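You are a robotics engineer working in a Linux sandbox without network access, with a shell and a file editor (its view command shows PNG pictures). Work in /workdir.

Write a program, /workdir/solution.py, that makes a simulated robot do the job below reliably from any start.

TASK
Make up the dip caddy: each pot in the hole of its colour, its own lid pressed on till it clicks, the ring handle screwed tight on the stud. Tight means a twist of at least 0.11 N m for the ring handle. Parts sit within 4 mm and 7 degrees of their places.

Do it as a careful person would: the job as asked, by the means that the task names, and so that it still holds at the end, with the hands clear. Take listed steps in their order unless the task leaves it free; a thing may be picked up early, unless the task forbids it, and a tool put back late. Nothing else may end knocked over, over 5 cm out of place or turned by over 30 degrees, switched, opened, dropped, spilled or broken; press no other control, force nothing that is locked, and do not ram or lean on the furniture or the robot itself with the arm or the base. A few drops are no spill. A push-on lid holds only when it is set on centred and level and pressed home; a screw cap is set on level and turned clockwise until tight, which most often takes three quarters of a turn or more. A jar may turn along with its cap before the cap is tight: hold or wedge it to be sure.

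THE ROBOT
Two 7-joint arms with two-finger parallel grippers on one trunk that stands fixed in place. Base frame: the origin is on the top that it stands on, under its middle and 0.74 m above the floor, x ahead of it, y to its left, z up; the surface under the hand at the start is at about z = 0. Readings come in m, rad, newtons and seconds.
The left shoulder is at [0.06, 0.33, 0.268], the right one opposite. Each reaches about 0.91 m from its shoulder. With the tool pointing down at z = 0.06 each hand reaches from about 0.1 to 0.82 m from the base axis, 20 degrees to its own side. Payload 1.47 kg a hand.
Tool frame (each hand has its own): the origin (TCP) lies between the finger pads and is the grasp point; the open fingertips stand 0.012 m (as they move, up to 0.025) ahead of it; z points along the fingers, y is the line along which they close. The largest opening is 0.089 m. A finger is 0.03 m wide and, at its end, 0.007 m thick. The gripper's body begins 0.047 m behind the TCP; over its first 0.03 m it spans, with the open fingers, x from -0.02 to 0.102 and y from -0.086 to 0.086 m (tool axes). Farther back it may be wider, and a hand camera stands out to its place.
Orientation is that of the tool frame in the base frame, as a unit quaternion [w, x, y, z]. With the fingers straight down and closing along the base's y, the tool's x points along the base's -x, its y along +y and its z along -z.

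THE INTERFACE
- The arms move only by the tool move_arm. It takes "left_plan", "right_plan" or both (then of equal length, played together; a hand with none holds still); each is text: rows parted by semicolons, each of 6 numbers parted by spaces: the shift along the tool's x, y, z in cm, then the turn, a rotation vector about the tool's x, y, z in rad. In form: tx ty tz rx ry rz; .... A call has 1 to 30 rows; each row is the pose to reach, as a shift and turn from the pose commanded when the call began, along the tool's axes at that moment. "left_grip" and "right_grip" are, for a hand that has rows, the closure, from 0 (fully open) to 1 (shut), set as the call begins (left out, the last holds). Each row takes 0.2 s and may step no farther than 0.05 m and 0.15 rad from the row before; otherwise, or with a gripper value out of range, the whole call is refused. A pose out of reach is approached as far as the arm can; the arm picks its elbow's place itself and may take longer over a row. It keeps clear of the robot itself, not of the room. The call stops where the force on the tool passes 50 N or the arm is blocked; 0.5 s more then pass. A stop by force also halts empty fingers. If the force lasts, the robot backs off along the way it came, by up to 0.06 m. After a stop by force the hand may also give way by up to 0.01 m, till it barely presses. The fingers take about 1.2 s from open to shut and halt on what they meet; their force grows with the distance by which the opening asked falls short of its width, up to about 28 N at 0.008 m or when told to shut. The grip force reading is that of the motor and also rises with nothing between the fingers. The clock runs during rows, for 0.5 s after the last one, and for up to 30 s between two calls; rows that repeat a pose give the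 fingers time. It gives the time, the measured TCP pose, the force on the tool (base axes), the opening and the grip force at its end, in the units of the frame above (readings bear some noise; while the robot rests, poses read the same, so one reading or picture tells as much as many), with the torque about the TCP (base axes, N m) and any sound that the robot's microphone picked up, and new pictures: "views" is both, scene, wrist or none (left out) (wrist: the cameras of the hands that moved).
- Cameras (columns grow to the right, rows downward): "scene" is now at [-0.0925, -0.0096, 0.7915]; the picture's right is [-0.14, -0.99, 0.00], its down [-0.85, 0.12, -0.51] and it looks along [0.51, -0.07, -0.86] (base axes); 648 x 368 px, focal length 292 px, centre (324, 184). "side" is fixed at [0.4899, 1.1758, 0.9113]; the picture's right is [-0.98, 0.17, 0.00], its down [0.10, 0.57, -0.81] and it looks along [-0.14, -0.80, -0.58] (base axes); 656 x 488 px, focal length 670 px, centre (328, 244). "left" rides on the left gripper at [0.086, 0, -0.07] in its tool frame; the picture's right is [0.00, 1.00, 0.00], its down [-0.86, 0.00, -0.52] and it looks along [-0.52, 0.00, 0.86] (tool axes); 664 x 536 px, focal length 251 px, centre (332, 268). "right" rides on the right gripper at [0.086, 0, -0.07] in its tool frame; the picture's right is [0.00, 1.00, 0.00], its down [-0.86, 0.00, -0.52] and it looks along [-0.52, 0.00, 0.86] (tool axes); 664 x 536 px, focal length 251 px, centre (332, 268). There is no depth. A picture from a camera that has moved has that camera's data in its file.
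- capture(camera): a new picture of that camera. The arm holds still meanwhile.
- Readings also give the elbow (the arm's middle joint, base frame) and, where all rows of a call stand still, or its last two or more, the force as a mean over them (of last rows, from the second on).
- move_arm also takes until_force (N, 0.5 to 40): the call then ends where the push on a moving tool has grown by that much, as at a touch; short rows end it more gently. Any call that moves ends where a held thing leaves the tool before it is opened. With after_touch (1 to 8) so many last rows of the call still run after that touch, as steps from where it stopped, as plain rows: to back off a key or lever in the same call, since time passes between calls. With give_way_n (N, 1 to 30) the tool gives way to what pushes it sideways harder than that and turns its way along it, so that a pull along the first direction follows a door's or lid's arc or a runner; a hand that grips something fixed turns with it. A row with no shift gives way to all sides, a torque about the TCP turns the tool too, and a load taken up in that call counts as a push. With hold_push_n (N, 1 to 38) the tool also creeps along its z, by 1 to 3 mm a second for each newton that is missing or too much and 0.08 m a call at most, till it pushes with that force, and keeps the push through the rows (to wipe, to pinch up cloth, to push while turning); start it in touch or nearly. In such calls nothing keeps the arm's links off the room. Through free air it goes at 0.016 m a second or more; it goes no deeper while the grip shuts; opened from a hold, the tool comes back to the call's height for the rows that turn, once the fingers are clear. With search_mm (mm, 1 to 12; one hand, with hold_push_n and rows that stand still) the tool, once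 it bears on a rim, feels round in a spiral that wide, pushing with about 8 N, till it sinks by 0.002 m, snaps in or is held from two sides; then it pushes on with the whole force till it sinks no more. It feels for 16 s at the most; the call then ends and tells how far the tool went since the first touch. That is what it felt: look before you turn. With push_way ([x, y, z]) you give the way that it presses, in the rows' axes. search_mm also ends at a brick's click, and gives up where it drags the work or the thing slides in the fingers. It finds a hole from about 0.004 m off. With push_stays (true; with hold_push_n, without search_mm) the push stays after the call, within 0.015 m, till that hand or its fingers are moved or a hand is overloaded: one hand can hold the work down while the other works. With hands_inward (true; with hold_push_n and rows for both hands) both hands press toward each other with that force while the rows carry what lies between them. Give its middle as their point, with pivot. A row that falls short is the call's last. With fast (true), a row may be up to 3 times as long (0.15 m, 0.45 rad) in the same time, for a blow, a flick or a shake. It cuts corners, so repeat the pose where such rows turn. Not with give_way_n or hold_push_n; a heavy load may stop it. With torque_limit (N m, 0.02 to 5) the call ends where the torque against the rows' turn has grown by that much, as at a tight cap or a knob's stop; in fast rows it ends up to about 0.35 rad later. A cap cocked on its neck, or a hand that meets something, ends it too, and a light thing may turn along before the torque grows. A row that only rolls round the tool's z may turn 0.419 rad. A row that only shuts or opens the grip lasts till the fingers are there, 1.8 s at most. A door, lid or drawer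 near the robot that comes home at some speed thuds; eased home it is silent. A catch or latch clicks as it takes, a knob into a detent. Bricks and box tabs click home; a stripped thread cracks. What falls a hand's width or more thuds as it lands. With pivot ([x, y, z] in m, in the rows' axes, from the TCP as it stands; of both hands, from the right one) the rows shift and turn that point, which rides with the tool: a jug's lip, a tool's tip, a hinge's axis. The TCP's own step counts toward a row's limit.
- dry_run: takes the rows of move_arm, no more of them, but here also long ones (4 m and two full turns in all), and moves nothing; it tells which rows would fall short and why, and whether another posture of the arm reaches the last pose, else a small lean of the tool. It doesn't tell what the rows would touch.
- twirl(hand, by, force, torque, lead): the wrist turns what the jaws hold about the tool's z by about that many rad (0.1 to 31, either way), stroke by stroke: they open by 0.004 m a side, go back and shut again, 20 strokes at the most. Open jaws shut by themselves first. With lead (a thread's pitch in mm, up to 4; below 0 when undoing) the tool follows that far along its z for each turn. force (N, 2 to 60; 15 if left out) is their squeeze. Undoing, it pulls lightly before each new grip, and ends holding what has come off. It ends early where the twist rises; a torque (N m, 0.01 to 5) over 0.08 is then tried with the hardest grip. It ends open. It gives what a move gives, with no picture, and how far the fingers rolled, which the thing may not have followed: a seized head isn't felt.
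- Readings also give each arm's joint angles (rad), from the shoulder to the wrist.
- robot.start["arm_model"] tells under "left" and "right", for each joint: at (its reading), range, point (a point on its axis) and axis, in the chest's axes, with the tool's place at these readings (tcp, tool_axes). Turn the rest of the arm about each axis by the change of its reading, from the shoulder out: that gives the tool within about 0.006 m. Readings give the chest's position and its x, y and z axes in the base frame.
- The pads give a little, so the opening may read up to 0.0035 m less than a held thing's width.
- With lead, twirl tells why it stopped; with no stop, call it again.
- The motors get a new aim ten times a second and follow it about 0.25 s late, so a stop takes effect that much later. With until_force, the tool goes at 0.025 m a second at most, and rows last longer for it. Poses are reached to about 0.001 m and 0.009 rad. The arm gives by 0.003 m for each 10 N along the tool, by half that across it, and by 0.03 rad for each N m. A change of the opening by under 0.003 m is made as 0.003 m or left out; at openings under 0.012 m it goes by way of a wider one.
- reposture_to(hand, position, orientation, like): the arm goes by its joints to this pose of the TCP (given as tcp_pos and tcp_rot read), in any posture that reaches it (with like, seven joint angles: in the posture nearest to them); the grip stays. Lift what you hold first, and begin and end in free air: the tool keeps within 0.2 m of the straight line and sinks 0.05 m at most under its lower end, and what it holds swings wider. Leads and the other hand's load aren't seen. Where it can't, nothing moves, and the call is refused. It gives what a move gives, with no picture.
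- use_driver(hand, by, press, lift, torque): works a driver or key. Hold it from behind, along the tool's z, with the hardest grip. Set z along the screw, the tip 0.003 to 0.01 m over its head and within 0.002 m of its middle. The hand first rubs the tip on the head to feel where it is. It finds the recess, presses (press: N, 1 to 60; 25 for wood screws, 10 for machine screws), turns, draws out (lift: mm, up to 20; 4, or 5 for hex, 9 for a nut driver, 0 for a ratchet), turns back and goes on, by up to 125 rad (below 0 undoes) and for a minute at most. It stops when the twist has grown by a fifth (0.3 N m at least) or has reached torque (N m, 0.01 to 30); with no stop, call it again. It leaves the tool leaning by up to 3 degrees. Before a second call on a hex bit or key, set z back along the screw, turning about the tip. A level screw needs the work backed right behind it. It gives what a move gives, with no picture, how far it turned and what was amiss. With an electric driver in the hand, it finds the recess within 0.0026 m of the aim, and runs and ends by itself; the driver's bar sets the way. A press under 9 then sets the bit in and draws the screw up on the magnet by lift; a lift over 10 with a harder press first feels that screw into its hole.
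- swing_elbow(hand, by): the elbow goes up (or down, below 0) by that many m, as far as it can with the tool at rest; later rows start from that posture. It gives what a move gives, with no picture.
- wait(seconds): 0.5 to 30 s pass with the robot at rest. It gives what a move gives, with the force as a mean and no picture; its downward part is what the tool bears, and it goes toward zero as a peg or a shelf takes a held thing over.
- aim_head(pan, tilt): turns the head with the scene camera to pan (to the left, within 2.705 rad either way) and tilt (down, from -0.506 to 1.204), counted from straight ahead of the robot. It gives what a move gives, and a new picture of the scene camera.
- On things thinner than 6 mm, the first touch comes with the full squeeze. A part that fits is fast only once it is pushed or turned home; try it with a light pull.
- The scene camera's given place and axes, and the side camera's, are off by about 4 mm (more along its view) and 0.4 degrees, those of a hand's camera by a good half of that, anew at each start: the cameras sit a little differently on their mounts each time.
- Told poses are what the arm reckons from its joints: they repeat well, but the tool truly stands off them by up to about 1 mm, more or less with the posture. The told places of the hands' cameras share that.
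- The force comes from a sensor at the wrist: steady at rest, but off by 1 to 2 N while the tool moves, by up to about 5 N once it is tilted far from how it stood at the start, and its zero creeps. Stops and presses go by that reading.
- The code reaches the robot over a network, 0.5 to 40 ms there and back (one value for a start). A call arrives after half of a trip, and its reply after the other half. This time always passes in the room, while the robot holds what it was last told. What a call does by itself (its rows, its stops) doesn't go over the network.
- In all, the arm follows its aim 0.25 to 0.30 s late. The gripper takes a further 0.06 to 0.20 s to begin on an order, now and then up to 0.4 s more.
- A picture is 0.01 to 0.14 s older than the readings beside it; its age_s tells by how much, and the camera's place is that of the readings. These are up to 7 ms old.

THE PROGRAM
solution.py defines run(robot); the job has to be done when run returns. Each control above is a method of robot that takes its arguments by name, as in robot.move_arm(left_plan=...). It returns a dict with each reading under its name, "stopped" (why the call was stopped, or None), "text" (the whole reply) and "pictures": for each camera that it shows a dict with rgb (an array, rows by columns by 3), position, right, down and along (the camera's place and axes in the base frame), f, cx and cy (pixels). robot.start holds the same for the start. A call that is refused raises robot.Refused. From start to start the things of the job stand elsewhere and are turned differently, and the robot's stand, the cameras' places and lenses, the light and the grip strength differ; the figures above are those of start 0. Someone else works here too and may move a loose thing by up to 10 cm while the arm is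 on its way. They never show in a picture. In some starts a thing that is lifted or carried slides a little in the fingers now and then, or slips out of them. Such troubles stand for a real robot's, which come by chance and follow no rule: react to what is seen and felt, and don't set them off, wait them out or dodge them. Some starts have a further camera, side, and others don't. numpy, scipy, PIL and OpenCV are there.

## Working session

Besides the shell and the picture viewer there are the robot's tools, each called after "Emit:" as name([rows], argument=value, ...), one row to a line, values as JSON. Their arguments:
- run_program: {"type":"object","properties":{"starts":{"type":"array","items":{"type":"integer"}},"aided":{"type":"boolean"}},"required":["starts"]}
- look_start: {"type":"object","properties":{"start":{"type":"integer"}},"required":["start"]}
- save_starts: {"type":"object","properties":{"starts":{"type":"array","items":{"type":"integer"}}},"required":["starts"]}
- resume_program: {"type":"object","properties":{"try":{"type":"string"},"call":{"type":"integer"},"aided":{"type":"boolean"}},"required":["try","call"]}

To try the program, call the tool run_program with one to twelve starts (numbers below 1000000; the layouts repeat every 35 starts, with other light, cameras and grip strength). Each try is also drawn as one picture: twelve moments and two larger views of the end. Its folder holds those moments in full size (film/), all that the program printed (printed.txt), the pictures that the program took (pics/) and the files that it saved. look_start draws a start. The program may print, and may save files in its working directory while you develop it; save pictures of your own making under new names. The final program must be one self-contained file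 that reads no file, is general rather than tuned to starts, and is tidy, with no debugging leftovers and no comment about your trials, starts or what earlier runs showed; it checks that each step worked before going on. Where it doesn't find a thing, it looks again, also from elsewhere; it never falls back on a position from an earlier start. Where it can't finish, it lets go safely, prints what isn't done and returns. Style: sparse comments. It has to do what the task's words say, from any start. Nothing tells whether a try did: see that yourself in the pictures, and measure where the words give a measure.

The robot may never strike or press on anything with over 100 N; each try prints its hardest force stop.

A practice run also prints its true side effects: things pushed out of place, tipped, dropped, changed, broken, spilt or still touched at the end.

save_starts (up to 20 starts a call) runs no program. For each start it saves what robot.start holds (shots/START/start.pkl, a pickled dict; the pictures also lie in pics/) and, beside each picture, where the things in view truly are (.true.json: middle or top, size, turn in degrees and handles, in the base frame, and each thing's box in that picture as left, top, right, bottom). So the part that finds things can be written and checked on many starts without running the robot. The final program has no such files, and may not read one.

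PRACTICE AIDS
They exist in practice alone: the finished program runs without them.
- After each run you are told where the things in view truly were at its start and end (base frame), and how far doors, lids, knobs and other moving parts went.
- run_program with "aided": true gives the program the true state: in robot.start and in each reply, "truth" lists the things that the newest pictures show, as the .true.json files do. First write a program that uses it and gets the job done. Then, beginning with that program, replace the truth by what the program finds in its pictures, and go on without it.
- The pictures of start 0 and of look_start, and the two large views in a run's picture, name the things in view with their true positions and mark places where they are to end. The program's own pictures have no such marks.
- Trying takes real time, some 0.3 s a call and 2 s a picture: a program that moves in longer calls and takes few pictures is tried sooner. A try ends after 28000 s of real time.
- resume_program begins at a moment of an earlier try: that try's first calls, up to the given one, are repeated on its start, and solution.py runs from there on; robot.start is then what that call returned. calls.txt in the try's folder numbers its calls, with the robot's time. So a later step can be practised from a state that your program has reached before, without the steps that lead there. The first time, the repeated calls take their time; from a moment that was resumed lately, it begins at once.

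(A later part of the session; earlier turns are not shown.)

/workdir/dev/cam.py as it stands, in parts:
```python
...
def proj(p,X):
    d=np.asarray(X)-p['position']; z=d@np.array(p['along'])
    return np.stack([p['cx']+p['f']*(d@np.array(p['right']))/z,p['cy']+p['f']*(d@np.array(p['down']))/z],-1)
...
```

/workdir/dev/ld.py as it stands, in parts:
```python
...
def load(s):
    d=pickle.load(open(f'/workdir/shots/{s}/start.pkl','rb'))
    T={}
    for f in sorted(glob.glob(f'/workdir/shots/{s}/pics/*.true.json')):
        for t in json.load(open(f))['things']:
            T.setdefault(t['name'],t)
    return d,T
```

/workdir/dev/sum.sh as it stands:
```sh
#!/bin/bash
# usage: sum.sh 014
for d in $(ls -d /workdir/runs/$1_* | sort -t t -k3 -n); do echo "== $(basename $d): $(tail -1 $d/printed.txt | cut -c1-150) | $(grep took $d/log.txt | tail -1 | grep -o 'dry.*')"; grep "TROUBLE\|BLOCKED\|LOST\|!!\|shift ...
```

Emit:
run_program(starts=[73,48,54,55,30,34,33,1], aided=true)

```text
start 73: the program ran to its end; ended at 623 s after 412 calls; force stops 0; side effects: none; picture: runs/014_start73/film.png
truly, at the start (base frame, m): black dip caddy middle [0.207, -0.091, 0.019], turned 96.0 degrees; garlic dip pot middle [0.138, 0.183, 0.02], turned -63.0 degrees; hot dip pot middle [0.314, 0.097, 0.02], turned 158.0 degrees; herb dip pot middle [0.452, 0.155, 0.02], turned -120.0 degrees; almond dip pot middle [0.231, 0.1, 0.02], turned -89.0 degrees; gravy dip pot middle [0.021, -0.091, 0.02], turned -164.0 degrees; mustard dip pot middle [0.315, 0.245, 0.02], turned 36.0 degrees; white dip lid middle [0.022, -0.198, 0.005], turned -70.0 degrees; red dip lid middle [0.483, -0.462, 0.005], turned -100.0 degrees; green dip lid middle [0.188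, -0.345, 0.005], turned -99.0 degrees; orange dip lid middle [0.028, -0.489, 0.005], turned -80.0 degrees; brown dip lid middle [-0.074, -0.287, 0.005], turned -104.0 degrees; yellow dip lid middle [0.203, -0.538, 0.005], turned 54.0 degrees; ring handle middle [0.268, -0.442, 0.01], turned -96.0 degrees; leaflet middle [0.474, -0.178, 0.133], turned -85.0 degrees
truly, at the end (base frame, m): black dip caddy middle [0.207, -0.091, 0.019], turned 96.0 degrees; garlic dip pot middle [0.173, -0.175, 0.026], turned -4.0 degrees; hot dip pot middle [0.163, -0.095, 0.026], turned 159.0 degrees; herb dip pot middle [0.154, -0.017, 0.026], turned -180.0 degrees; almond dip pot middle [0.258, -0.167, 0.026], turned -108.0 degrees; gravy dip pot middle [0.252, -0.087, 0.026], turned -124.0 degrees; mustard dip pot middle [0.242, -0.006, 0.026], turned -5.0 degrees; white dip lid middle [0.173, -0.175, 0.044], turned -90.0 degrees; red dip lid middle [0.163, -0.095, 0.044], turned 0.0 degrees; green dip lid middle [0.154, -0.017, 0.044], turned -39.0 degrees; orange dip lid middle [0.258, -0.167, 0.044], turned 60.0 degrees; brown dip lid middle [0.252, -0.087, 0.044], turned 76.0 degrees; yellow dip lid middle [0.242, -0.006, 0.044], turned 175.0 degrees; ring handle middle [0.207, -0.091, 0.088], turned -84.0 degrees
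The caddy is made up.

start 48: the program ran to its end; ended at 537 s after 377 calls; force stops 0; side effects: none; picture: runs/014_start48/film.png
truly, at the start (base frame, m): black dip caddy middle [0.318, 0.005, 0.019], turned -8.0 degrees; garlic dip pot middle [0.269, 0.317, 0.02], turned -68.0 degrees; hot dip pot middle [0.026, 0.227, 0.02], turned -40.0 degrees; herb dip pot middle [0.437, 0.292, 0.02], turned 166.0 degrees; almond dip pot middle [0.115, -0.107, 0.02], turned -26.0 degrees; gravy dip pot middle [0.157, 0.164, 0.02], turned -91.0 degrees; mustard dip pot middle [0.331, 0.208, 0.02], turned -166.0 degrees; white dip lid middle [0.418, -0.268, 0.005], turned 150.0 degrees; red dip lid middle [0.357, -0.387, 0.005], turned -49.0 degrees; green dip lid middle [0.187, -0.298, 0.005], turned 87.0 degrees; orange dip lid middle [0.086, -0.202, 0.005], turned -15.0 degrees; brown dip lid middle [0.232, -0.179, 0.005], turned -171.0 degrees; yellow dip lid middle [0.273, -0.331, 0.005], turned -93.0 degrees; ring handle middle [0.436, -0.522, 0.01], turned -113.0 degrees; leaflet middle [0.593, -0.043, 0.133], turned -88.0 degrees
truly, at the end (base frame, m): black dip caddy middle [0.318, 0.005, 0.019], turned -8.0 degrees; garlic dip pot middle [0.246, 0.06, 0.026], turned -131.0 degrees; hot dip pot middle [0.323, 0.05, 0.026], turned 18.0 degrees; herb dip pot middle [0.404, 0.036, 0.026], turned 126.0 degrees; almond dip pot middle [0.232, -0.028, 0.026], turned -6.0 degrees; gravy dip pot middle [0.311, -0.04, 0.026], turned -92.0 degrees; mustard dip pot middle [0.39, -0.05, 0.026], turned 173.0 degrees; white dip lid middle [0.246, 0.06, 0.044], turned -171.0 degrees; red dip lid middle [0.323, 0.05, 0.044], turned 11.0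 degrees; green dip lid middle [0.404, 0.036, 0.044], turned -173.0 degrees; orange dip lid middle [0.232, -0.028, 0.044], turned -35.0 degrees; brown dip lid middle [0.311, -0.04, 0.044], turned -171.0 degrees; yellow dip lid middle [0.39, -0.05, 0.044], turned -54.0 degrees; ring handle middle [0.318, 0.005, 0.088], turned 172.0 degrees
The caddy is made up.

start 54: the program ran to its end; ended at 530 s after 481 calls; force stops 0; side effects: none; picture: runs/014_start54/film.png
truly, at the start (base frame, m): black dip caddy middle [0.182, -0.166, 0.019], turned -5.0 degrees; garlic dip pot middle [0.315, 0.041, 0.02], turned 30.0 degrees; hot dip pot middle [0.38, -0.126, 0.02], turned 140.0 degrees; herb dip pot middle [0.411, 0.165, 0.02], turned 93.0 degrees; almond dip pot middle [0.1, 0.067, 0.02], turned 61.0 degrees; gravy dip pot middle [0.191, 0.001, 0.02], turned 3.0 degrees; mustard dip pot middle [0.393, 0.073, 0.02], turned 99.0 degrees; white dip lid middle [0.532, -0.532, 0.005], turned -169.0 degrees; red dip lid middle [0.345, -0.496, 0.005], turned 72.0 degrees; green dip lid middle [0.217, -0.368, 0.005], turned 111.0 degrees; orange dip lid middle [0.404, -0.385, 0.005], turned 115.0 degrees; brown dip lid middle [0.405, -0.256, 0.005], turned 137.0 degrees; yellow dip lid middle [0.168, -0.537, 0.005], turned -117.0 degrees; ring handle middle [0.373, -0.591, 0.01], turned 82.0 degrees; leaflet middle [0.602, -0.103, 0.133], turned -91.0 degrees
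truly, at the end (base frame, m): black dip caddy middle [0.182, -0.166, 0.019], turned -5.0 degrees; garlic dip pot middle [0.108, -0.114, 0.026], turned -10.0 degrees; hot dip pot middle [0.186, -0.121, 0.026], turned 120.0 degrees; herb dip pot middle [0.267, -0.127, 0.026], turned 53.0 degrees; almond dip pot middle [0.1, -0.202, 0.026], turned 142.0 degrees; gravy dip pot middle [0.178, -0.211, 0.026], turned 3.0 degrees; mustard dip pot middle [0.259, -0.217, 0.026], turned 79.0 degrees; white dip lid middle [0.108, -0.114, 0.044], turned -69.0 degrees; red dip lid middle [0.186, -0.121, 0.044], turned 152.0 degrees; green dip lid middle [0.267, -0.127, 0.044], turned 151.0 degrees; orange dip lid middle [0.1, -0.202, 0.044], turned -165.0 degrees; brown dip lid middle [0.178, -0.211, 0.044], turned 118.0 degrees; yellow dip lid middle [0.259, -0.217, 0.044], turned -37.0 degrees; ring handle middle [0.182, -0.166, 0.088], turned 175.0 degrees
The caddy is made up.

start 55: the program ran to its end; ended at 555 s after 495 calls; force stops 0; side effects: none; picture: runs/014_start55/film.png
truly, at the start (base frame, m): black dip caddy middle [0.29, -0.05, 0.019], turned -90.0 degrees; garlic dip pot middle [0.244, 0.28, 0.02], turned 66.0 degrees; hot dip pot middle [0.501, 0.253, 0.02], turned 51.0 degrees; herb dip pot middle [0.44, 0.03, 0.02], turned 77.0 degrees; almond dip pot middle [0.389, 0.137, 0.02], turned 178.0 degrees; gravy dip pot middle [0.109, 0.189, 0.02], turned -98.0 degrees; mustard dip pot middle [0.186, 0.132, 0.02], turned -30.0 degrees; white dip lid middle [0.164, -0.363, 0.005], turned -129.0 degrees; red dip lid middle [0.51, -0.339, 0.005], turned 80.0 degrees; green dip lid middle [0.284, -0.267, 0.005], turned -17.0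 degrees; orange dip lid middle [0.506, -0.448, 0.005], turned 63.0 degrees; brown dip lid middle [0.428, -0.213, 0.005], turned -89.0 degrees; yellow dip lid middle [0.214, -0.471, 0.005], turned -108.0 degrees; ring handle middle [0.402, -0.351, 0.01], turned -13.0 degrees; leaflet middle [0.596, -0.01, 0.133], turned -91.0 degrees
truly, at the end (base frame, m): black dip caddy middle [0.29, -0.05, 0.019], turned -90.0 degrees; garlic dip pot middle [0.333, 0.03, 0.026], turned 26.0 degrees; hot dip pot middle [0.335, -0.051, 0.026], turned -91.0 degrees; herb dip pot middle [0.334, -0.131, 0.026], turned 81.0 degrees; almond dip pot middle [0.244, 0.029, 0.026], turned 159.0 degrees; gravy dip pot middle [0.244, -0.051, 0.026], turned 162.0 degrees; mustard dip pot middle [0.247, -0.131, 0.026], turned -70.0 degrees; white dip lid middle [0.333, 0.03, 0.044], turned -69.0 degrees; red dip lid middle [0.335, -0.051, 0.044], turned 145.0 degrees; green dip lid middle [0.334, -0.131, 0.044], turned 23.0 degrees; orange dip lid middle [0.244, 0.029, 0.044], turned 142.0 degrees; brown dip lid middle [0.244, -0.051, 0.044], turned -9.0 degrees; yellow dip lid middle [0.247, -0.131, 0.044], turned -13.0 degrees; ring handle middle [0.29, -0.05, 0.088], turned 90.0 degrees
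The caddy is made up.

start 30: the program ran to its end; ended at 644 s after 539 calls; force stops 0; side effects: none; picture: runs/014_start30/film.png
truly, at the start (base frame, m): black dip caddy middle [0.265, -0.169, 0.019], turned -95.0 degrees; garlic dip pot middle [0.206, 0.099, 0.02], turned -155.0 degrees; hot dip pot middle [0.103, 0.064, 0.02], turned -31.0 degrees; herb dip pot middle [0.457, 0.074, 0.02], turned -76.0 degrees; almond dip pot middle [0.179, 0.227, 0.02], turned 107.0 degrees; gravy dip pot middle [0.094, -0.025, 0.02], turned 62.0 degrees; mustard dip pot middle [0.295, 0.054, 0.02], turned -78.0 degrees; white dip lid middle [0.09, -0.537, 0.005], turned -14.0 degrees; red dip lid middle [0.236, -0.664, 0.005], turned -5.0 degrees; green dip lid middle [0.306, -0.522, 0.005], turned 103.0 degrees; orange dip lid middle [0.094, -0.425, 0.005], turned 156.0 degrees; brown dip lid middle [0.076, -0.225, 0.005], turned 119.0 degrees; yellow dip lid middle [0.279, -0.401, 0.005], turned -92.0 degrees; ring handle middle [0.463, -0.554, 0.01], turned -67.0 degrees; leaflet middle [0.508, -0.275, 0.133], turned -88.0 degrees
truly, at the end (base frame, m): black dip caddy middle [0.265, -0.169, 0.019], turned -95.0 degrees; mustard dip pot middle [0.215, -0.245, 0.026], turned -42.0 degrees; white dip lid middle [0.316, -0.094, 0.044], turned 106.0 degrees; red dip lid middle [0.31, -0.173, 0.044], turned 95.0 degrees; green dip lid middle [0.302, -0.252, 0.044], turned -177.0 degrees; orange dip lid middle [0.229, -0.086, 0.044], turned -85.0 degrees; brown dip lid middle [0.22, -0.166, 0.044], turned 79.0 degrees; yellow dip lid middle [0.215, -0.245, 0.044], turned -33.0 degrees; ring handle middle [0.265, -0.169, 0.088], turned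 85.0 degrees
The caddy is made up.

start 34: the program ran to its end; ended at 555 s after 378 calls; force stops 0; side effects: none; picture: runs/014_start34/film.png
truly, at the start (base frame, m): black dip caddy middle [0.271, 0.043, 0.019], turned 38.0 degrees; garlic dip pot middle [0.267, 0.36, 0.02], turned -118.0 degrees; hot dip pot middle [0.516, 0.391, 0.02], turned 141.0 degrees; herb dip pot middle [0.356, 0.347, 0.02], turned 14.0 degrees; almond dip pot middle [0.42, 0.479, 0.02], turned 93.0 degrees; gravy dip pot middle [0.198, 0.27, 0.02], turned 37.0 degrees; mustard dip pot middle [0.432, 0.24, 0.02], turned -8.0 degrees; white dip lid middle [0.367, -0.154, 0.005], turned -87.0 degrees; red dip lid middle [0.292, -0.358, 0.005], turned -152.0 degrees; green dip lid middle [0.165, -0.176, 0.005], turned -110.0 degrees; orange dip lid middle [0.404, -0.26, 0.005], turned -35.0 degrees; brown dip lid middle [0.268, -0.21, 0.005], turned 40.0 degrees; yellow dip lid middle [0.064, -0.228, 0.005], turned 61.0 degrees; ring handle middle [0.406, -0.395, 0.01], turned 140.0 degrees; leaflet middle [0.588, 0.058, 0.133], turned -86.0 degrees
truly, at the end (base frame, m): black dip caddy middle [0.272, 0.043, 0.019], turned 38.0 degrees; garlic dip pot middle [0.179, 0.029, 0.026], turned 162.0 degrees; hot dip pot middle [0.244, 0.078, 0.026], turned 81.0 degrees; herb dip pot middle [0.307, 0.126, 0.026], turned -26.0 degrees; almond dip pot middle [0.237, -0.041, 0.026], turned 13.0 degrees; gravy dip pot middle [0.299, 0.007, 0.026], turned 17.0 degrees; mustard dip pot middle [0.361, 0.058, 0.026], turned -88.0 degrees; white dip lid middle [0.179, 0.029, 0.044], turned -87.0 degrees; red dip lid middle [0.244, 0.078, 0.044], turned -72.0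 degrees; green dip lid middle [0.307, 0.126, 0.044], turned -110.0 degrees; orange dip lid middle [0.237, -0.041, 0.044], turned 5.0 degrees; brown dip lid middle [0.299, 0.007, 0.044], turned 61.0 degrees; yellow dip lid middle [0.361, 0.058, 0.044], turned 41.0 degrees; ring handle middle [0.272, 0.043, 0.088], turned 38.0 degrees
The caddy is made up.

start 33: the program ran to its end; ended at 532 s after 553 calls; force stops 0; side effects: none; picture: runs/014_start33/film.png
truly, at the start (base frame, m): black dip caddy middle [0.29, -0.25, 0.019], turned -90.0 degrees; garlic dip pot middle [0.286, -0.025, 0.02], turned 87.0 degrees; hot dip pot middle [0.353, 0.075, 0.02], turned 143.0 degrees; herb dip pot middle [0.448, 0.069, 0.02], turned -59.0 degrees; almond dip pot middle [0.132, -0.104, 0.02], turned 71.0 degrees; gravy dip pot middle [0.132, 0.055, 0.02], turned -149.0 degrees; mustard dip pot middle [0.214, 0.006, 0.02], turned -88.0 degrees; white dip lid middle [0.345, -0.503, 0.005], turned 13.0 degrees; red dip lid middle [0.231, -0.462, 0.005], turned -159.0 degrees; green dip lid middle [0.367, -0.614, 0.005], turned -137.0 degrees; orange dip lid middle [0.348, -0.423, 0.005], turned 1.0 degrees; brown dip lid middle [0.56, -0.582, 0.005], turned 45.0 degrees; yellow dip lid middle [0.149, -0.568, 0.005], turned -139.0 degrees; ring handle middle [0.438, -0.479, 0.01], turned 177.0 degrees; leaflet middle [0.596, -0.251, 0.133], turned -88.0 degrees
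truly, at the end (base frame, m): black dip caddy middle [0.29, -0.25, 0.019], turned -90.0 degrees; garlic dip pot middle [0.335, -0.171, 0.026], turned 87.0 degrees; hot dip pot middle [0.336, -0.249, 0.026], turned 103.0 degrees; herb dip pot middle [0.333, -0.33, 0.026], turned -98.0 degrees; almond dip pot middle [0.248, -0.17, 0.026], turned 31.0 degrees; gravy dip pot middle [0.247, -0.25, 0.026], turned 151.0 degrees; mustard dip pot middle [0.246, -0.33, 0.026], turned -147.0 degrees; white dip lid middle [0.335, -0.171, 0.044], turned 92.0 degrees; red dip lid middle [0.336, -0.249, 0.044], turned -79.0 degrees; green dip lid middle [0.333, -0.33, 0.044], turned -97.0 degrees; orange dip lid middle [0.248, -0.17, 0.044], turned 101.0 degrees; brown dip lid middle [0.247, -0.25, 0.044], turned 105.0 degrees; yellow dip lid middle [0.246, -0.33, 0.044], turned -60.0 degrees; ring handle middle [0.29, -0.25, 0.088], turned -90.0 degrees
The caddy is made up.

start 1: the program ran to its end; ended at 555 s after 378 calls; force stops 0; side effects: none; picture: runs/014_start1/film.png
truly, at the start (base frame, m): black dip caddy middle [0.351, -0.124, 0.019], turned 93.0 degrees; garlic dip pot middle [0.296, 0.17, 0.02], turned 9.0 degrees; hot dip pot middle [0.319, 0.08, 0.02], turned -108.0 degrees; herb dip pot middle [0.454, 0.282, 0.02], turned 64.0 degrees; almond dip pot middle [0.174, 0.281, 0.02], turned -70.0 degrees; gravy dip pot middle [0.176, 0.156, 0.02], turned -133.0 degrees; mustard dip pot middle [0.398, 0.191, 0.02], turned -125.0 degrees; white dip lid middle [0.409, -0.401, 0.005], turned 126.0 degrees; red dip lid middle [0.202, -0.328, 0.005], turned -58.0 degrees; green dip lid middle [0.141, 0.031, 0.005], turned 147.0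 degrees; orange dip lid middle [0.465, -0.559, 0.005], turned 179.0 degrees; brown dip lid middle [0.152, -0.142, 0.005], turned -44.0 degrees; yellow dip lid middle [0.611, -0.311, 0.005], turned -31.0 degrees; ring handle middle [0.322, -0.501, 0.01], turned 177.0 degrees; leaflet middle [0.58, -0.002, 0.133], turned -95.0 degrees
truly, at the end (base frame, m): black dip caddy middle [0.351, -0.124, 0.019], turned 93.0 degrees; garlic dip pot middle [0.311, -0.206, 0.026], turned -31.0 degrees; hot dip pot middle [0.306, -0.126, 0.026], turned -108.0 degrees; herb dip pot middle [0.304, -0.047, 0.026], turned 4.0 degrees; almond dip pot middle [0.4, -0.201, 0.026], turned -70.0 degrees; gravy dip pot middle [0.397, -0.12, 0.026], turned -175.0 degrees; mustard dip pot middle [0.391, -0.043, 0.026], turned -165.0 degrees; white dip lid middle [0.311, -0.206, 0.044], turned 166.0 degrees; red dip lid middle [0.306, -0.126, 0.044], turned 0.0 degrees; green dip lid middle [0.304, -0.047, 0.044], turned 146.0 degrees; orange dip lid middle [0.4, -0.201, 0.044], turned -121.0 degrees; brown dip lid middle [0.397, -0.12, 0.044], turned -63.0 degrees; yellow dip lid middle [0.391, -0.043, 0.044], turned 49.0 degrees; ring handle middle [0.351, -0.124, 0.088], turned -87.0 degrees
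The caddy is made up.
```

```bash
cd /workdir && dev/sum.sh 014
```

```text
== 014_start1: The caddy is made up. | dry 78 real 476
== 014_start30: The caddy is made up. | dry 187 real 572
   load shifted the orange pot [0.3 0.4 0.8] tilt 5
TROUBLE 228 s: the yellow pot does not go into its hole
   load shifted the orange lid [ 0.  -0.1 -0.2] tilt 3
   !! 450.4 move_arm None stopped in row 3 (right hand): the held thing left the tool; the commanded pose is now the measured one
   LOST the yellow lid [ 0.275 -0.4    0.086] 0.0481
TROUBLE 450 s: the yellow lid slipped out of the fingers
== 014_start33: The caddy is made up. | dry 254 real 508
== 014_start34: The caddy is made up. | dry 66 real 470
== 014_start48: The caddy is made up. | dry 66 real 451
== 014_start54: The caddy is made up. | dry 178 real 478
== 014_start55: The caddy is made up. | dry 184 real 494
   load shifted the red pot [ 1.3 -0.6  1.7] tilt 4
   BLOCKED 178 the left hand did not get there: it fell short goal r 0.42 b -64 z 0.11 tw -76 p -24
TROUBLE 259 s: the red lid is not where it was
TROUBLE 260 s: the red lid is not where it was
== 014_start73: The caddy is made up. | dry 91 real 559
   BLOCKED 245 the left hand did not get there: it fell short goal r 0.52 b -77 z 0.12 tw 2 p 24
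   BLOCKED 251 the left hand did not get there: it fell short goal r 0.52 b -77 z 0.12 tw 22 p 24
   load shifted the ring handle [ 3.   1.4 -1.3] tilt 0
```

```bash
cd /workdir
cat > dev/data.py <<'EOF'
import json, glob, os, numpy as np, cv2
def pic(f):
    p=json.load(open(f[:-4]+'.json')); p['rgb']=cv2.imread(f)[...,::-1].copy(); return p
def metas(d):
    M=[json.loads(l) for l in open(d+'/meta.jsonl')]
    caps=[(int(l.split()[0]),float(l.split()[1])) for l in open(d+'/calls.txt') if 'capture' in l and l[0].isdigit()]
    files={int(os.path.basename(f).split('_')[0]):f for f in glob.glob(d+'/pics/*.png')}
    out=[];i=0
    for n,t in caps:
        if i<len(M) and n in files and files[n].endswith(M[i]['camera']+'.png') and abs(M[i]['readings']['clock']-t)<0.45:
            M[i]['file']=files[n]; out.append(M[i]); i+=1
    assert i==len(M),(d,i,len(M))
    return out
RUNS=sorted(d for d in glob.glob('/workdir/runs/01[1-4]_*'))
if __name__=='__main__':
    import collections
    for d in RUNS:
        try: m=metas(d); print(os.path.basename(d),len(m),end='; ')
        except AssertionError as e: print(e)
    print(collections.Counter((x['tag'],x['held']) for x in m)); print(json.load(open(m[0]['file'][:-4]+'.json'))); print(m[20]['truth']['ring handle'])
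EOF
python3 dev/data.py; head -3 runs/014_start1/calls.txt
```

```text
('/workdir/runs/011_start0', 0, 71)
('/workdir/runs/012_start17', 0, 56)
('/workdir/runs/012_start3', 0, 70)
('/workdir/runs/012_start4', 0, 58)
('/workdir/runs/012_start9', 0, 58)
('/workdir/runs/013_start12', 0, 69)
('/workdir/runs/013_start13', 0, 53)
('/workdir/runs/013_start19', 0, 141)
('/workdir/runs/013_start20', 0, 55)
('/workdir/runs/013_start23', 0, 58)
('/workdir/runs/013_start24', 0, 58)
('/workdir/runs/013_start26', 0, 59)
('/workdir/runs/013_start28', 0, 60)
('/workdir/runs/013_start32', 0, 57)
('/workdir/runs/013_start38', 0, 52)
('/workdir/runs/014_start1', 0, 56)
('/workdir/runs/014_start30', 0, 71)
('/workdir/runs/014_start33', 0, 56)
('/workdir/runs/014_start34', 0, 56)
('/workdir/runs/014_start48', 0, 56)
('/workdir/runs/014_start54', 0, 56)
('/workdir/runs/014_start55', 0, 58)
('/workdir/runs/014_start73', 0, 58)
1 1.3 s move_arm
2 2.0 s move_arm
3 2.1 s dry_runTraceback (most recent call last):
  File "/workdir/dev/data.py", line 20, in <module>
    print(collections.Counter((x['tag'],x['held']) for x in m)); print(json.load(open(m[0]['file'][:-4]+'.json'))); print(m[20]['truth']['ring handle'])
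                                                            ^
NameError: name 'm' is not defined
```

```bash
cd /workdir && grep capture runs/014_start1/calls.txt | head -3; ls runs/014_start1/pics | sed -n 7,14p | tr '\n' ' '; head -c 200 runs/014_start1/meta.jsonl; python3 -c "
import json
for l in list(open('/workdir/runs/014_start1/meta.jsonl'))[:3]: print(json.loads(l)['readings']['clock'])"
```

```text
8 15.8 s capture
11 17.8 s capture
14 19.8 s capture
010_left.json 010_left.png 013_left.json 013_left.png 016_left.json 016_left.png 020_left.json 020_left.png {"camera": "left", "tag": "survey", "part": "None", "held": false, "truth": {"black dip caddy": {"name": "black dip caddy", "centre": [0.351, -0.124, 0.019], "size": [0.256, 0.184, 0.037], "yaw": 93.015.7
17.8
19.8
```

```bash
cd /workdir && cat > dev/data.py <<'EOF'
import json, glob, os, numpy as np, cv2
from scipy.spatial.transform import Rotation as Rot
def pic(f):
    p=json.load(open(f[:-4]+'.json')); p['rgb']=cv2.imread(f)[...,::-1].copy(); return p
def metas(d):
    M=[json.loads(l) for l in open(d+'/meta.jsonl')]
    files=sorted((f for f in glob.glob(d+'/pics/*.png') if not os.path.basename(f).startswith('000')),key=lambda f:int(os.path.basename(f).split('_')[0]))
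    k=0
    for m in M:
        c=m['camera']
        while True:
            f=files[k]; k+=1
            if not f.endswith(c+'.png'): continue
            if c=='scene': break
            R=Rot.from_quat(np.roll(m['readings'][c+'_tcp_rot'],-1)).as_matrix()
            if np.linalg.norm(np.array(json.load(open(f[:-4]+'.json'))['position'])-m['readings'][c+'_tcp_pos']-R@[.086,0,-.07])<.008: break
        m['file']=f
    return M
RUNS=sorted(d for d in glob.glob('/workdir/runs/01[1-4]_*'))
if __name__=='__main__':
    import collections
    for d in RUNS:
        m=metas(d); print(os.path.basename(d),len(m),end='; ')
    print(collections.Counter((x['tag'],x['held']) for x in m)); print(json.load(open(m[0]['file'][:-4]+'.json'))); print(m[20]['truth']['ring handle'])
EOF
python3 dev/data.py
cat > /tmp/c.py <<'EOF'
import sys; sys.path.insert(0,'/workdir/dev')
from data import *; from cam import proj
rows=[]
names=[f'{n} dip pot' for n in 'garlic hot herb almond gravy mustard'.split()]+[f'{n} dip lid' for n in 'white red green orange brown yellow'.split()]+['ring handle']
for d in RUNS[1::2]:
    M=[m for m in metas(d) if m['tag']=='survey'][:9]; row=[]
    for n in names:
        best=None
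        for m in M[:8]:
            if n not in m['seen']: continue
            p=json.load(open(m['file'][:-4]+'.json')); c=np.array(m['truth'][n]['centre']); uv=proj(p,c)
            if 30<uv[0]<630 and 30<uv[1]<285:
                dd=np.linalg.norm(c-p['position'])
                if best is None or dd<best[0]: best=(dd,m['file'],uv)
        if best is None: row.append(np.zeros((100,100,3),np.uint8)); continue
        s=40 if n=='ring handle' else 28
        im=cv2.getRectSubPix(cv2.imread(best[1]),(2*s,2*s),tuple(best[2])); row.append(cv2.resize(im,(100,100),interpolation=cv2.INTER_CUBIC))
    rows.append(np.hstack(row))
cv2.imwrite('/workdir/dev/m.jpg',np.vstack(rows),[1,92])
EOF
python3 /tmp/c.py
```

```text
011_start0 71; 012_start17 56; 012_start3 70; 012_start4 58; 012_start9 58; 013_start12 69; 013_start13 53; 013_start19 141; 013_start20 55; 013_start23 58; 013_start24 58; 013_start26 59; 013_start28 60; 013_start32 57; 013_start38 52; 014_start1 56; 014_start30 71; 014_start33 56; 014_start34 56; 014_start48 56; 014_start54 56; 014_start55 58; 014_start73 58; Counter({('grab', False): 15, ('aim', True): 13, ('survey', False): 9, ('calibrate', False): 6, ('seat_pot', False): 6, ('press', False): 6, ('set_on_table', True): 2, ('mount_handle', True): 1})
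{'position': [0.3234, 0.06, 0.4042], 'right': [-0.7191, -0.6949, -0.0017], 'down': [-0.6822, 0.7056, 0.1916], 'along': [-0.1319, 0.139, -0.9815], 'f': 250.6, 'cx': 332.0, 'cy': 268.0, 'age_s': 0.085}
{'name': 'ring handle', 'centre': [0.268, -0.442, 0.01], 'size': [0.05, 0.032, 0.126], 'yaw': -96.0, 'tilt': 97, 'foot_top_z': [-0.013, 0.034]}
```

View /workdir/dev/m.jpg

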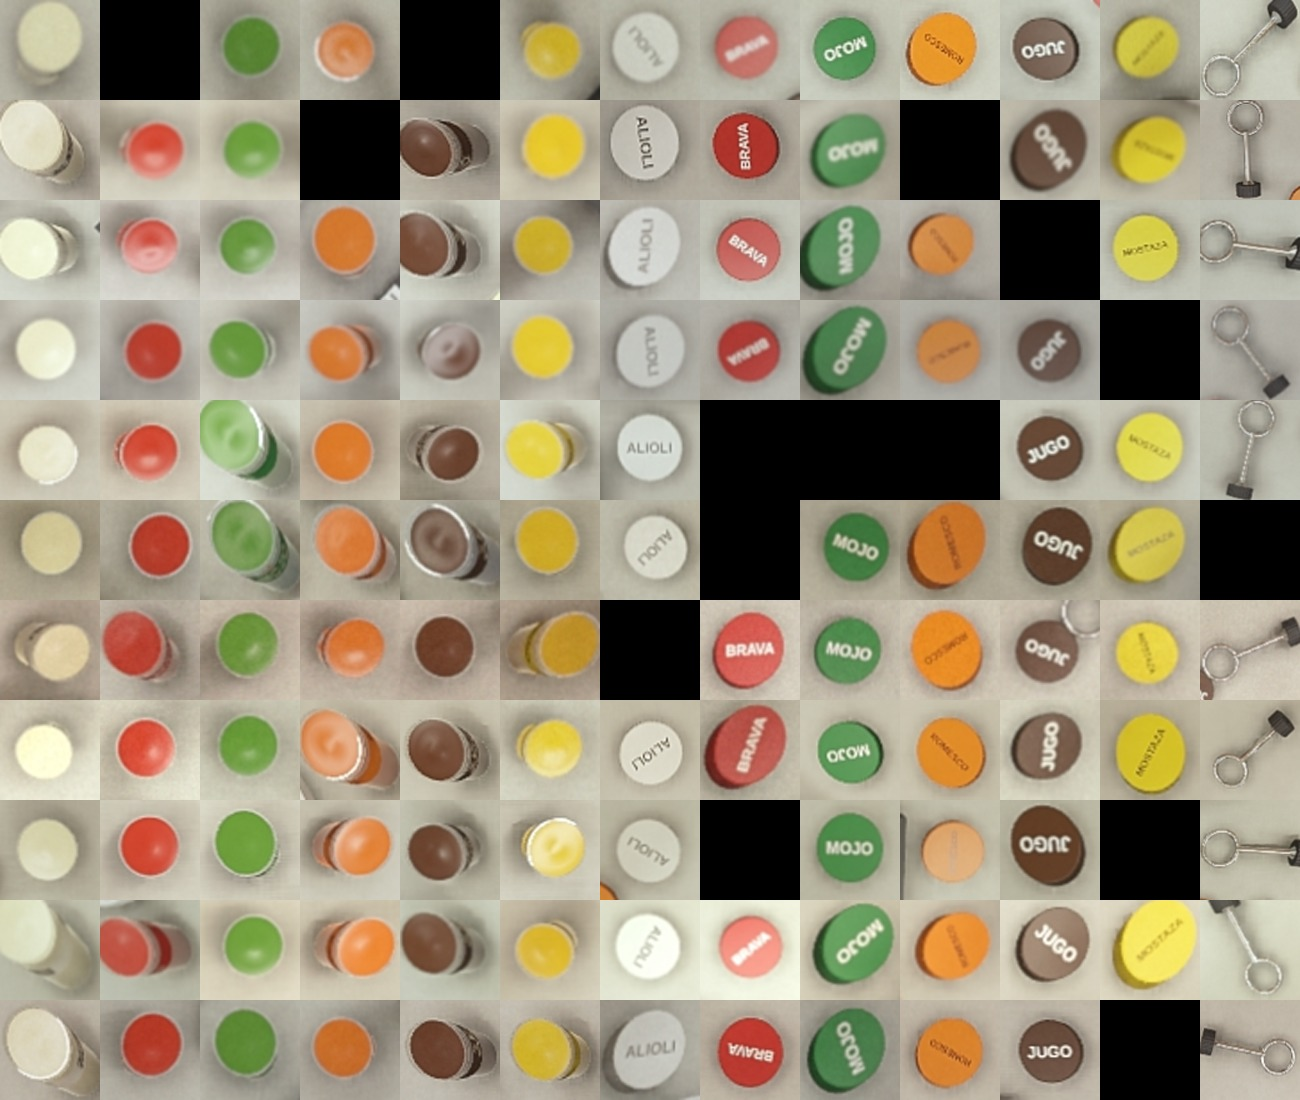

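```bash
cd /workdir && cat > /tmp/c.py <<'EOF'
import sys; sys.path.insert(0,'/workdir/dev')
from data import *; from cam import proj
N=dict(zip('white red green orange brown yellow'.split(),'garlic hot herb almond gravy mustard'.split()))
def tn(p):
    _,c,k=p.split(); return 'ring handle' if k=='handle' else f'{c} dip lid' if k=='lid' else f'{N[c]} dip pot'
rows=[]
for tag,kind in (('grab','pot'),('aim','pot'),('seat_pot','pot'),('grab','lid'),('aim','lid'),('press','lid')):
    row=[]
    for d,c in zip([RUNS[i] for i in (1,5,9,12,15,18,20,21)],'white red brown yellow white green orange brown'.split()):
        m=[m for m in metas(d) if m['tag']==tag and m['part']==f'the {c} {kind}'][0]
        p=json.load(open(m['file'][:-4]+'.json')); uv=proj(p,np.array(m['truth'][tn(m['part'])]['centre']))
        s=100 if tag=='aim' else 75
        im=cv2.getRectSubPix(cv2.imread(m['file']),(2*s,2*s),tuple(uv)); row.append(cv2.resize(im,(185,185),interpolation=cv2.INTER_CUBIC))
    rows.append(np.hstack(row))
cv2.imwrite('/workdir/dev/m.jpg',np.vstack(rows),[1,92])
EOF
python3 /tmp/c.py
```

```text
Traceback (most recent call last):
  File "/tmp/c.py", line 10, in <module>
    m=[m for m in metas(d) if m['tag']==tag and m['part']==f'the {c} {kind}'][0]
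      ~~~~~~~~~~~~~~~~~~~~~~~~~~~~~~~~~~~~~~~~~~~~~~~~~~~~~~~~~~~~~~~~~~~~~~~^^^
IndexError: list index out of range
```

View /workdir/dev/m.jpg

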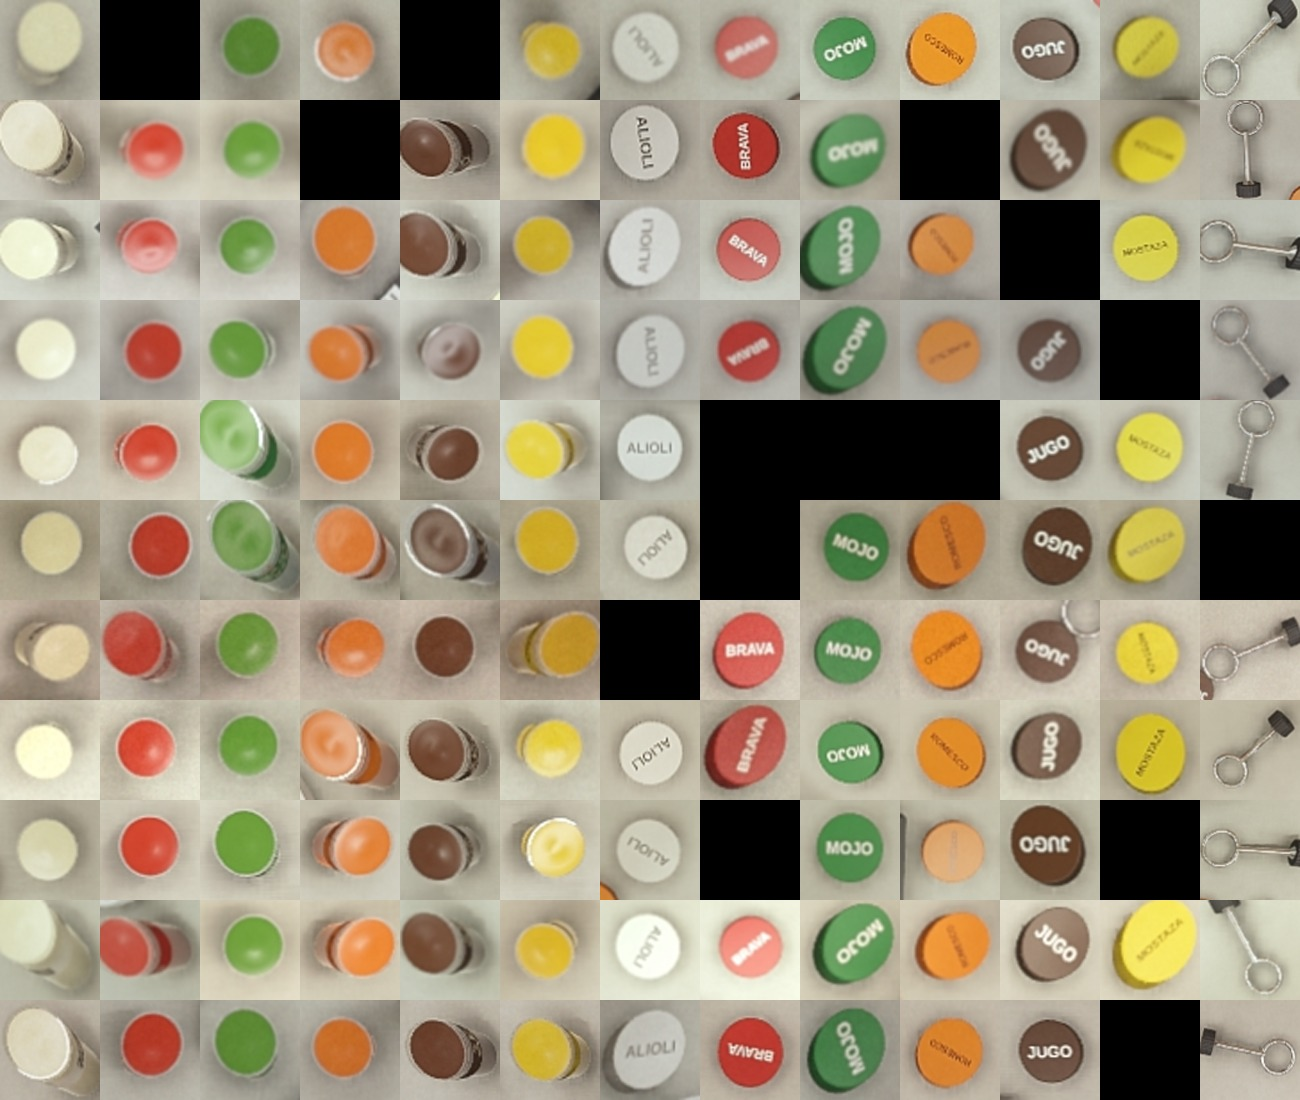

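```bash
cd /workdir && sed -i "s/        m\['file'\]=f/        m['file']=f; m['tag']=m['tag'].replace('reach_for','grab')/" dev/data.py && cat >> dev/data.py <<'EOF'
N=dict(zip('white red green orange brown yellow'.split(),'garlic hot herb almond gravy mustard'.split()))
def tn(p):
    _,c,k=str(p).split(); return 'ring handle' if k=='handle' else f'{c} dip lid' if k=='lid' else f'{N[c]} dip pot'
EOF
python3 /tmp/c.py
```

```text
(no output)
```

View /workdir/dev/m.jpg

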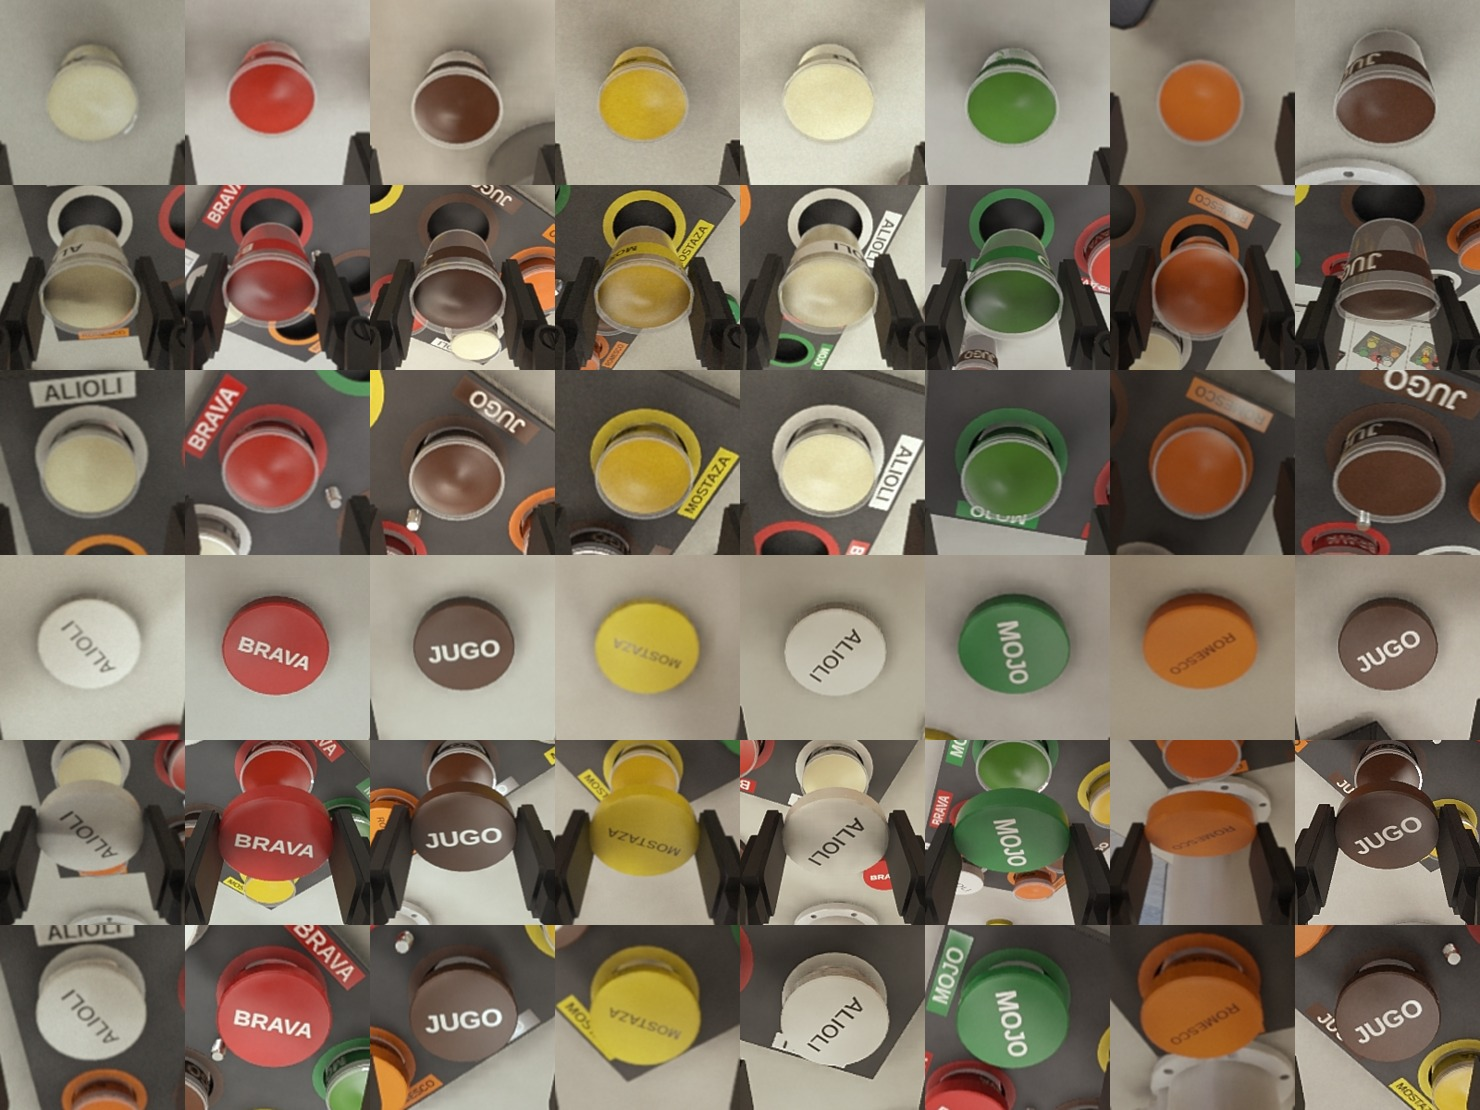

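```bash
cd /workdir && cat > /tmp/c.py <<'EOF'
import sys; sys.path.insert(0,'/workdir/dev')
from data import *; from cam import proj
import pickle
A=np.linspace(0,2*np.pi,24,endpoint=False); C=np.c_[np.cos(A),np.sin(A),0*A]
def samp(p,X):
    uv=proj(p,X); ok=(uv[:,0]>1)&(uv[:,0]<p['rgb'].shape[1]-2)&(uv[:,1]>1)&(uv[:,1]<(300 if p['rgb'].shape[0]>500 else 366))&((X-p['position'])@p['along']>0)
    return p['rgb'][uv[ok,1].astype(int),uv[ok,0].astype(int)].astype(float), ok.mean()
G=np.mgrid[.1:.45:.01,-.4:.4:.01].reshape(2,-1).T; G=np.c_[G,0*G[:,0]]
out=[]
for d in RUNS:
    M=metas(d); P=[pic(m['file']) for m in M[:9]]; W={}
    for c in('left','right','scene'):
        per=[samp(p,G)[0] for p,m in zip(P,M) if m['camera']==c]
        W[c]=np.median(np.vstack(per),0)
        if d in RUNS[:4]: print(c,W[c],[np.median(s,0).astype(int).tolist() for s in per if len(s)>300])
    for i,m in enumerate(M):
        if m['tag'] not in('survey','grab','calibrate'): continue
        p=pic(m['file'])
        for n in m['seen']:
            if 'pot' not in n and 'lid' not in n: continue
            t=m['truth'][n]; c=np.array(t['centre'])
            if c[2]>.023: continue
            lid='lid' in n; top=np.r_[c[:2],.01 if lid else .038]
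            s,ok=samp(p,np.vstack([top+r*C for r in((.016,.02,.022) if lid else (.008,.013,.017))]))
            if ok<1: continue
            out.append((n,m['camera'],m['tag'],np.median(s,0)/W[m['camera']],d,i))
pickle.dump(out,open('/tmp/col.pkl','wb'))
im=np.full((700,1400,3),255,np.uint8)
col=dict(zip('garlic hot herb almond gravy mustard'.split(),'white red green orange brown yellow'.split()))
bgr=dict(white=(130,130,130),red=(0,0,255),green=(0,160,0),orange=(0,140,255),brown=(30,60,110),yellow=(0,210,210))
for n,cam,tag,v,_,_ in out:
    l=v**2.2; a=l[0]-l[1]; b=(l[0]+l[1])/2-l[2]; k=n.split()[0]; k=col.get(k,k)
    ch=np.array([a,b]); ch=ch/np.sqrt(np.linalg.norm(ch)+1e-9)
    cv2.circle(im,(int(250+ch[0]*280+700*('lid' in n)),int(560-ch[1]*400)),2 if cam!='scene' else 1,bgr[k],-1)
cv2.imwrite('/workdir/dev/m.jpg',im)
for n in sorted(set(o[0] for o in out),key=lambda n:n[::-1]):
    v=np.array([o[3] for o in out if o[0]==n]); print(n,len(v),np.median(v,0).round(2),np.percentile(v,5,axis=0).round(2),np.percentile(v,95,axis=0).round(2))
EOF
python3 /tmp/c.py
```

```text
left [168. 165. 154.] [[163, 159, 149], [198, 192, 175]]
right [182. 182. 171.] [[193, 192, 181], [167, 165, 152]]
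scene [155. 152. 141.] [[155, 152, 141]]
left [180. 179. 163.] [[180, 178, 163], [186, 185, 169]]
right [198. 199. 184.] [[192, 192, 176], [220, 223, 207]]
scene [164. 161. 147.] [[164, 161, 147]]
left [175. 169. 152.] [[174, 163, 145], [174, 171, 156]]
right [166. 165. 151.] [[161, 159, 145], [177, 178, 165]]
scene [172.  161.5 145. ] [[172, 161, 145]]
left [186. 178. 161.] [[182, 174, 157], [202, 194, 177]]
right [183.  177.  163.5] [[187, 180, 166], [180, 175, 162]]
scene [176. 168. 150.] [[176, 168, 150]]
red dip lid 94 [1.01 0.4  0.39] [0.89 0.29 0.27] [1.23 1.16 1.26]
orange dip lid 94 [1.14 0.76 0.32] [1.05 0.65 0.22] [1.26 1.01 1.07]
white dip lid 110 [1.17 1.2  1.25] [1.03 1.04 1.05] [1.28 1.32 1.4 ]
green dip lid 101 [0.43 0.76 0.49] [0.34 0.65 0.38] [1.02 1.04 1.07]
brown dip lid 115 [0.55 0.42 0.36] [0.44 0.32 0.25] [0.81 0.71 0.68]
yellow dip lid 93 [1.15 1.1  0.42] [0.98 0.97 0.25] [1.27 1.25 1.27]
herb dip pot 126 [0.54 0.79 0.37] [0.47 0.71 0.29] [0.79 0.98 0.71]
garlic dip pot 89 [1.19 1.2  1.09] [1.08 1.07 0.95] [1.29 1.31 1.23]
almond dip pot 158 [1.12 0.65 0.32] [0.94 0.49 0.22] [1.25 0.86 0.66]
mustard dip pot 122 [1.15 1.02 0.34] [1.03 0.9  0.25] [1.24 1.14 0.66]
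hot dip pot 112 [1.02 0.39 0.32] [0.9  0.31 0.22] [1.13 0.68 0.67]
gravy dip pot 155 [0.53 0.36 0.28] [0.47 0.31 0.23] [0.75 0.64 0.6 ]
```

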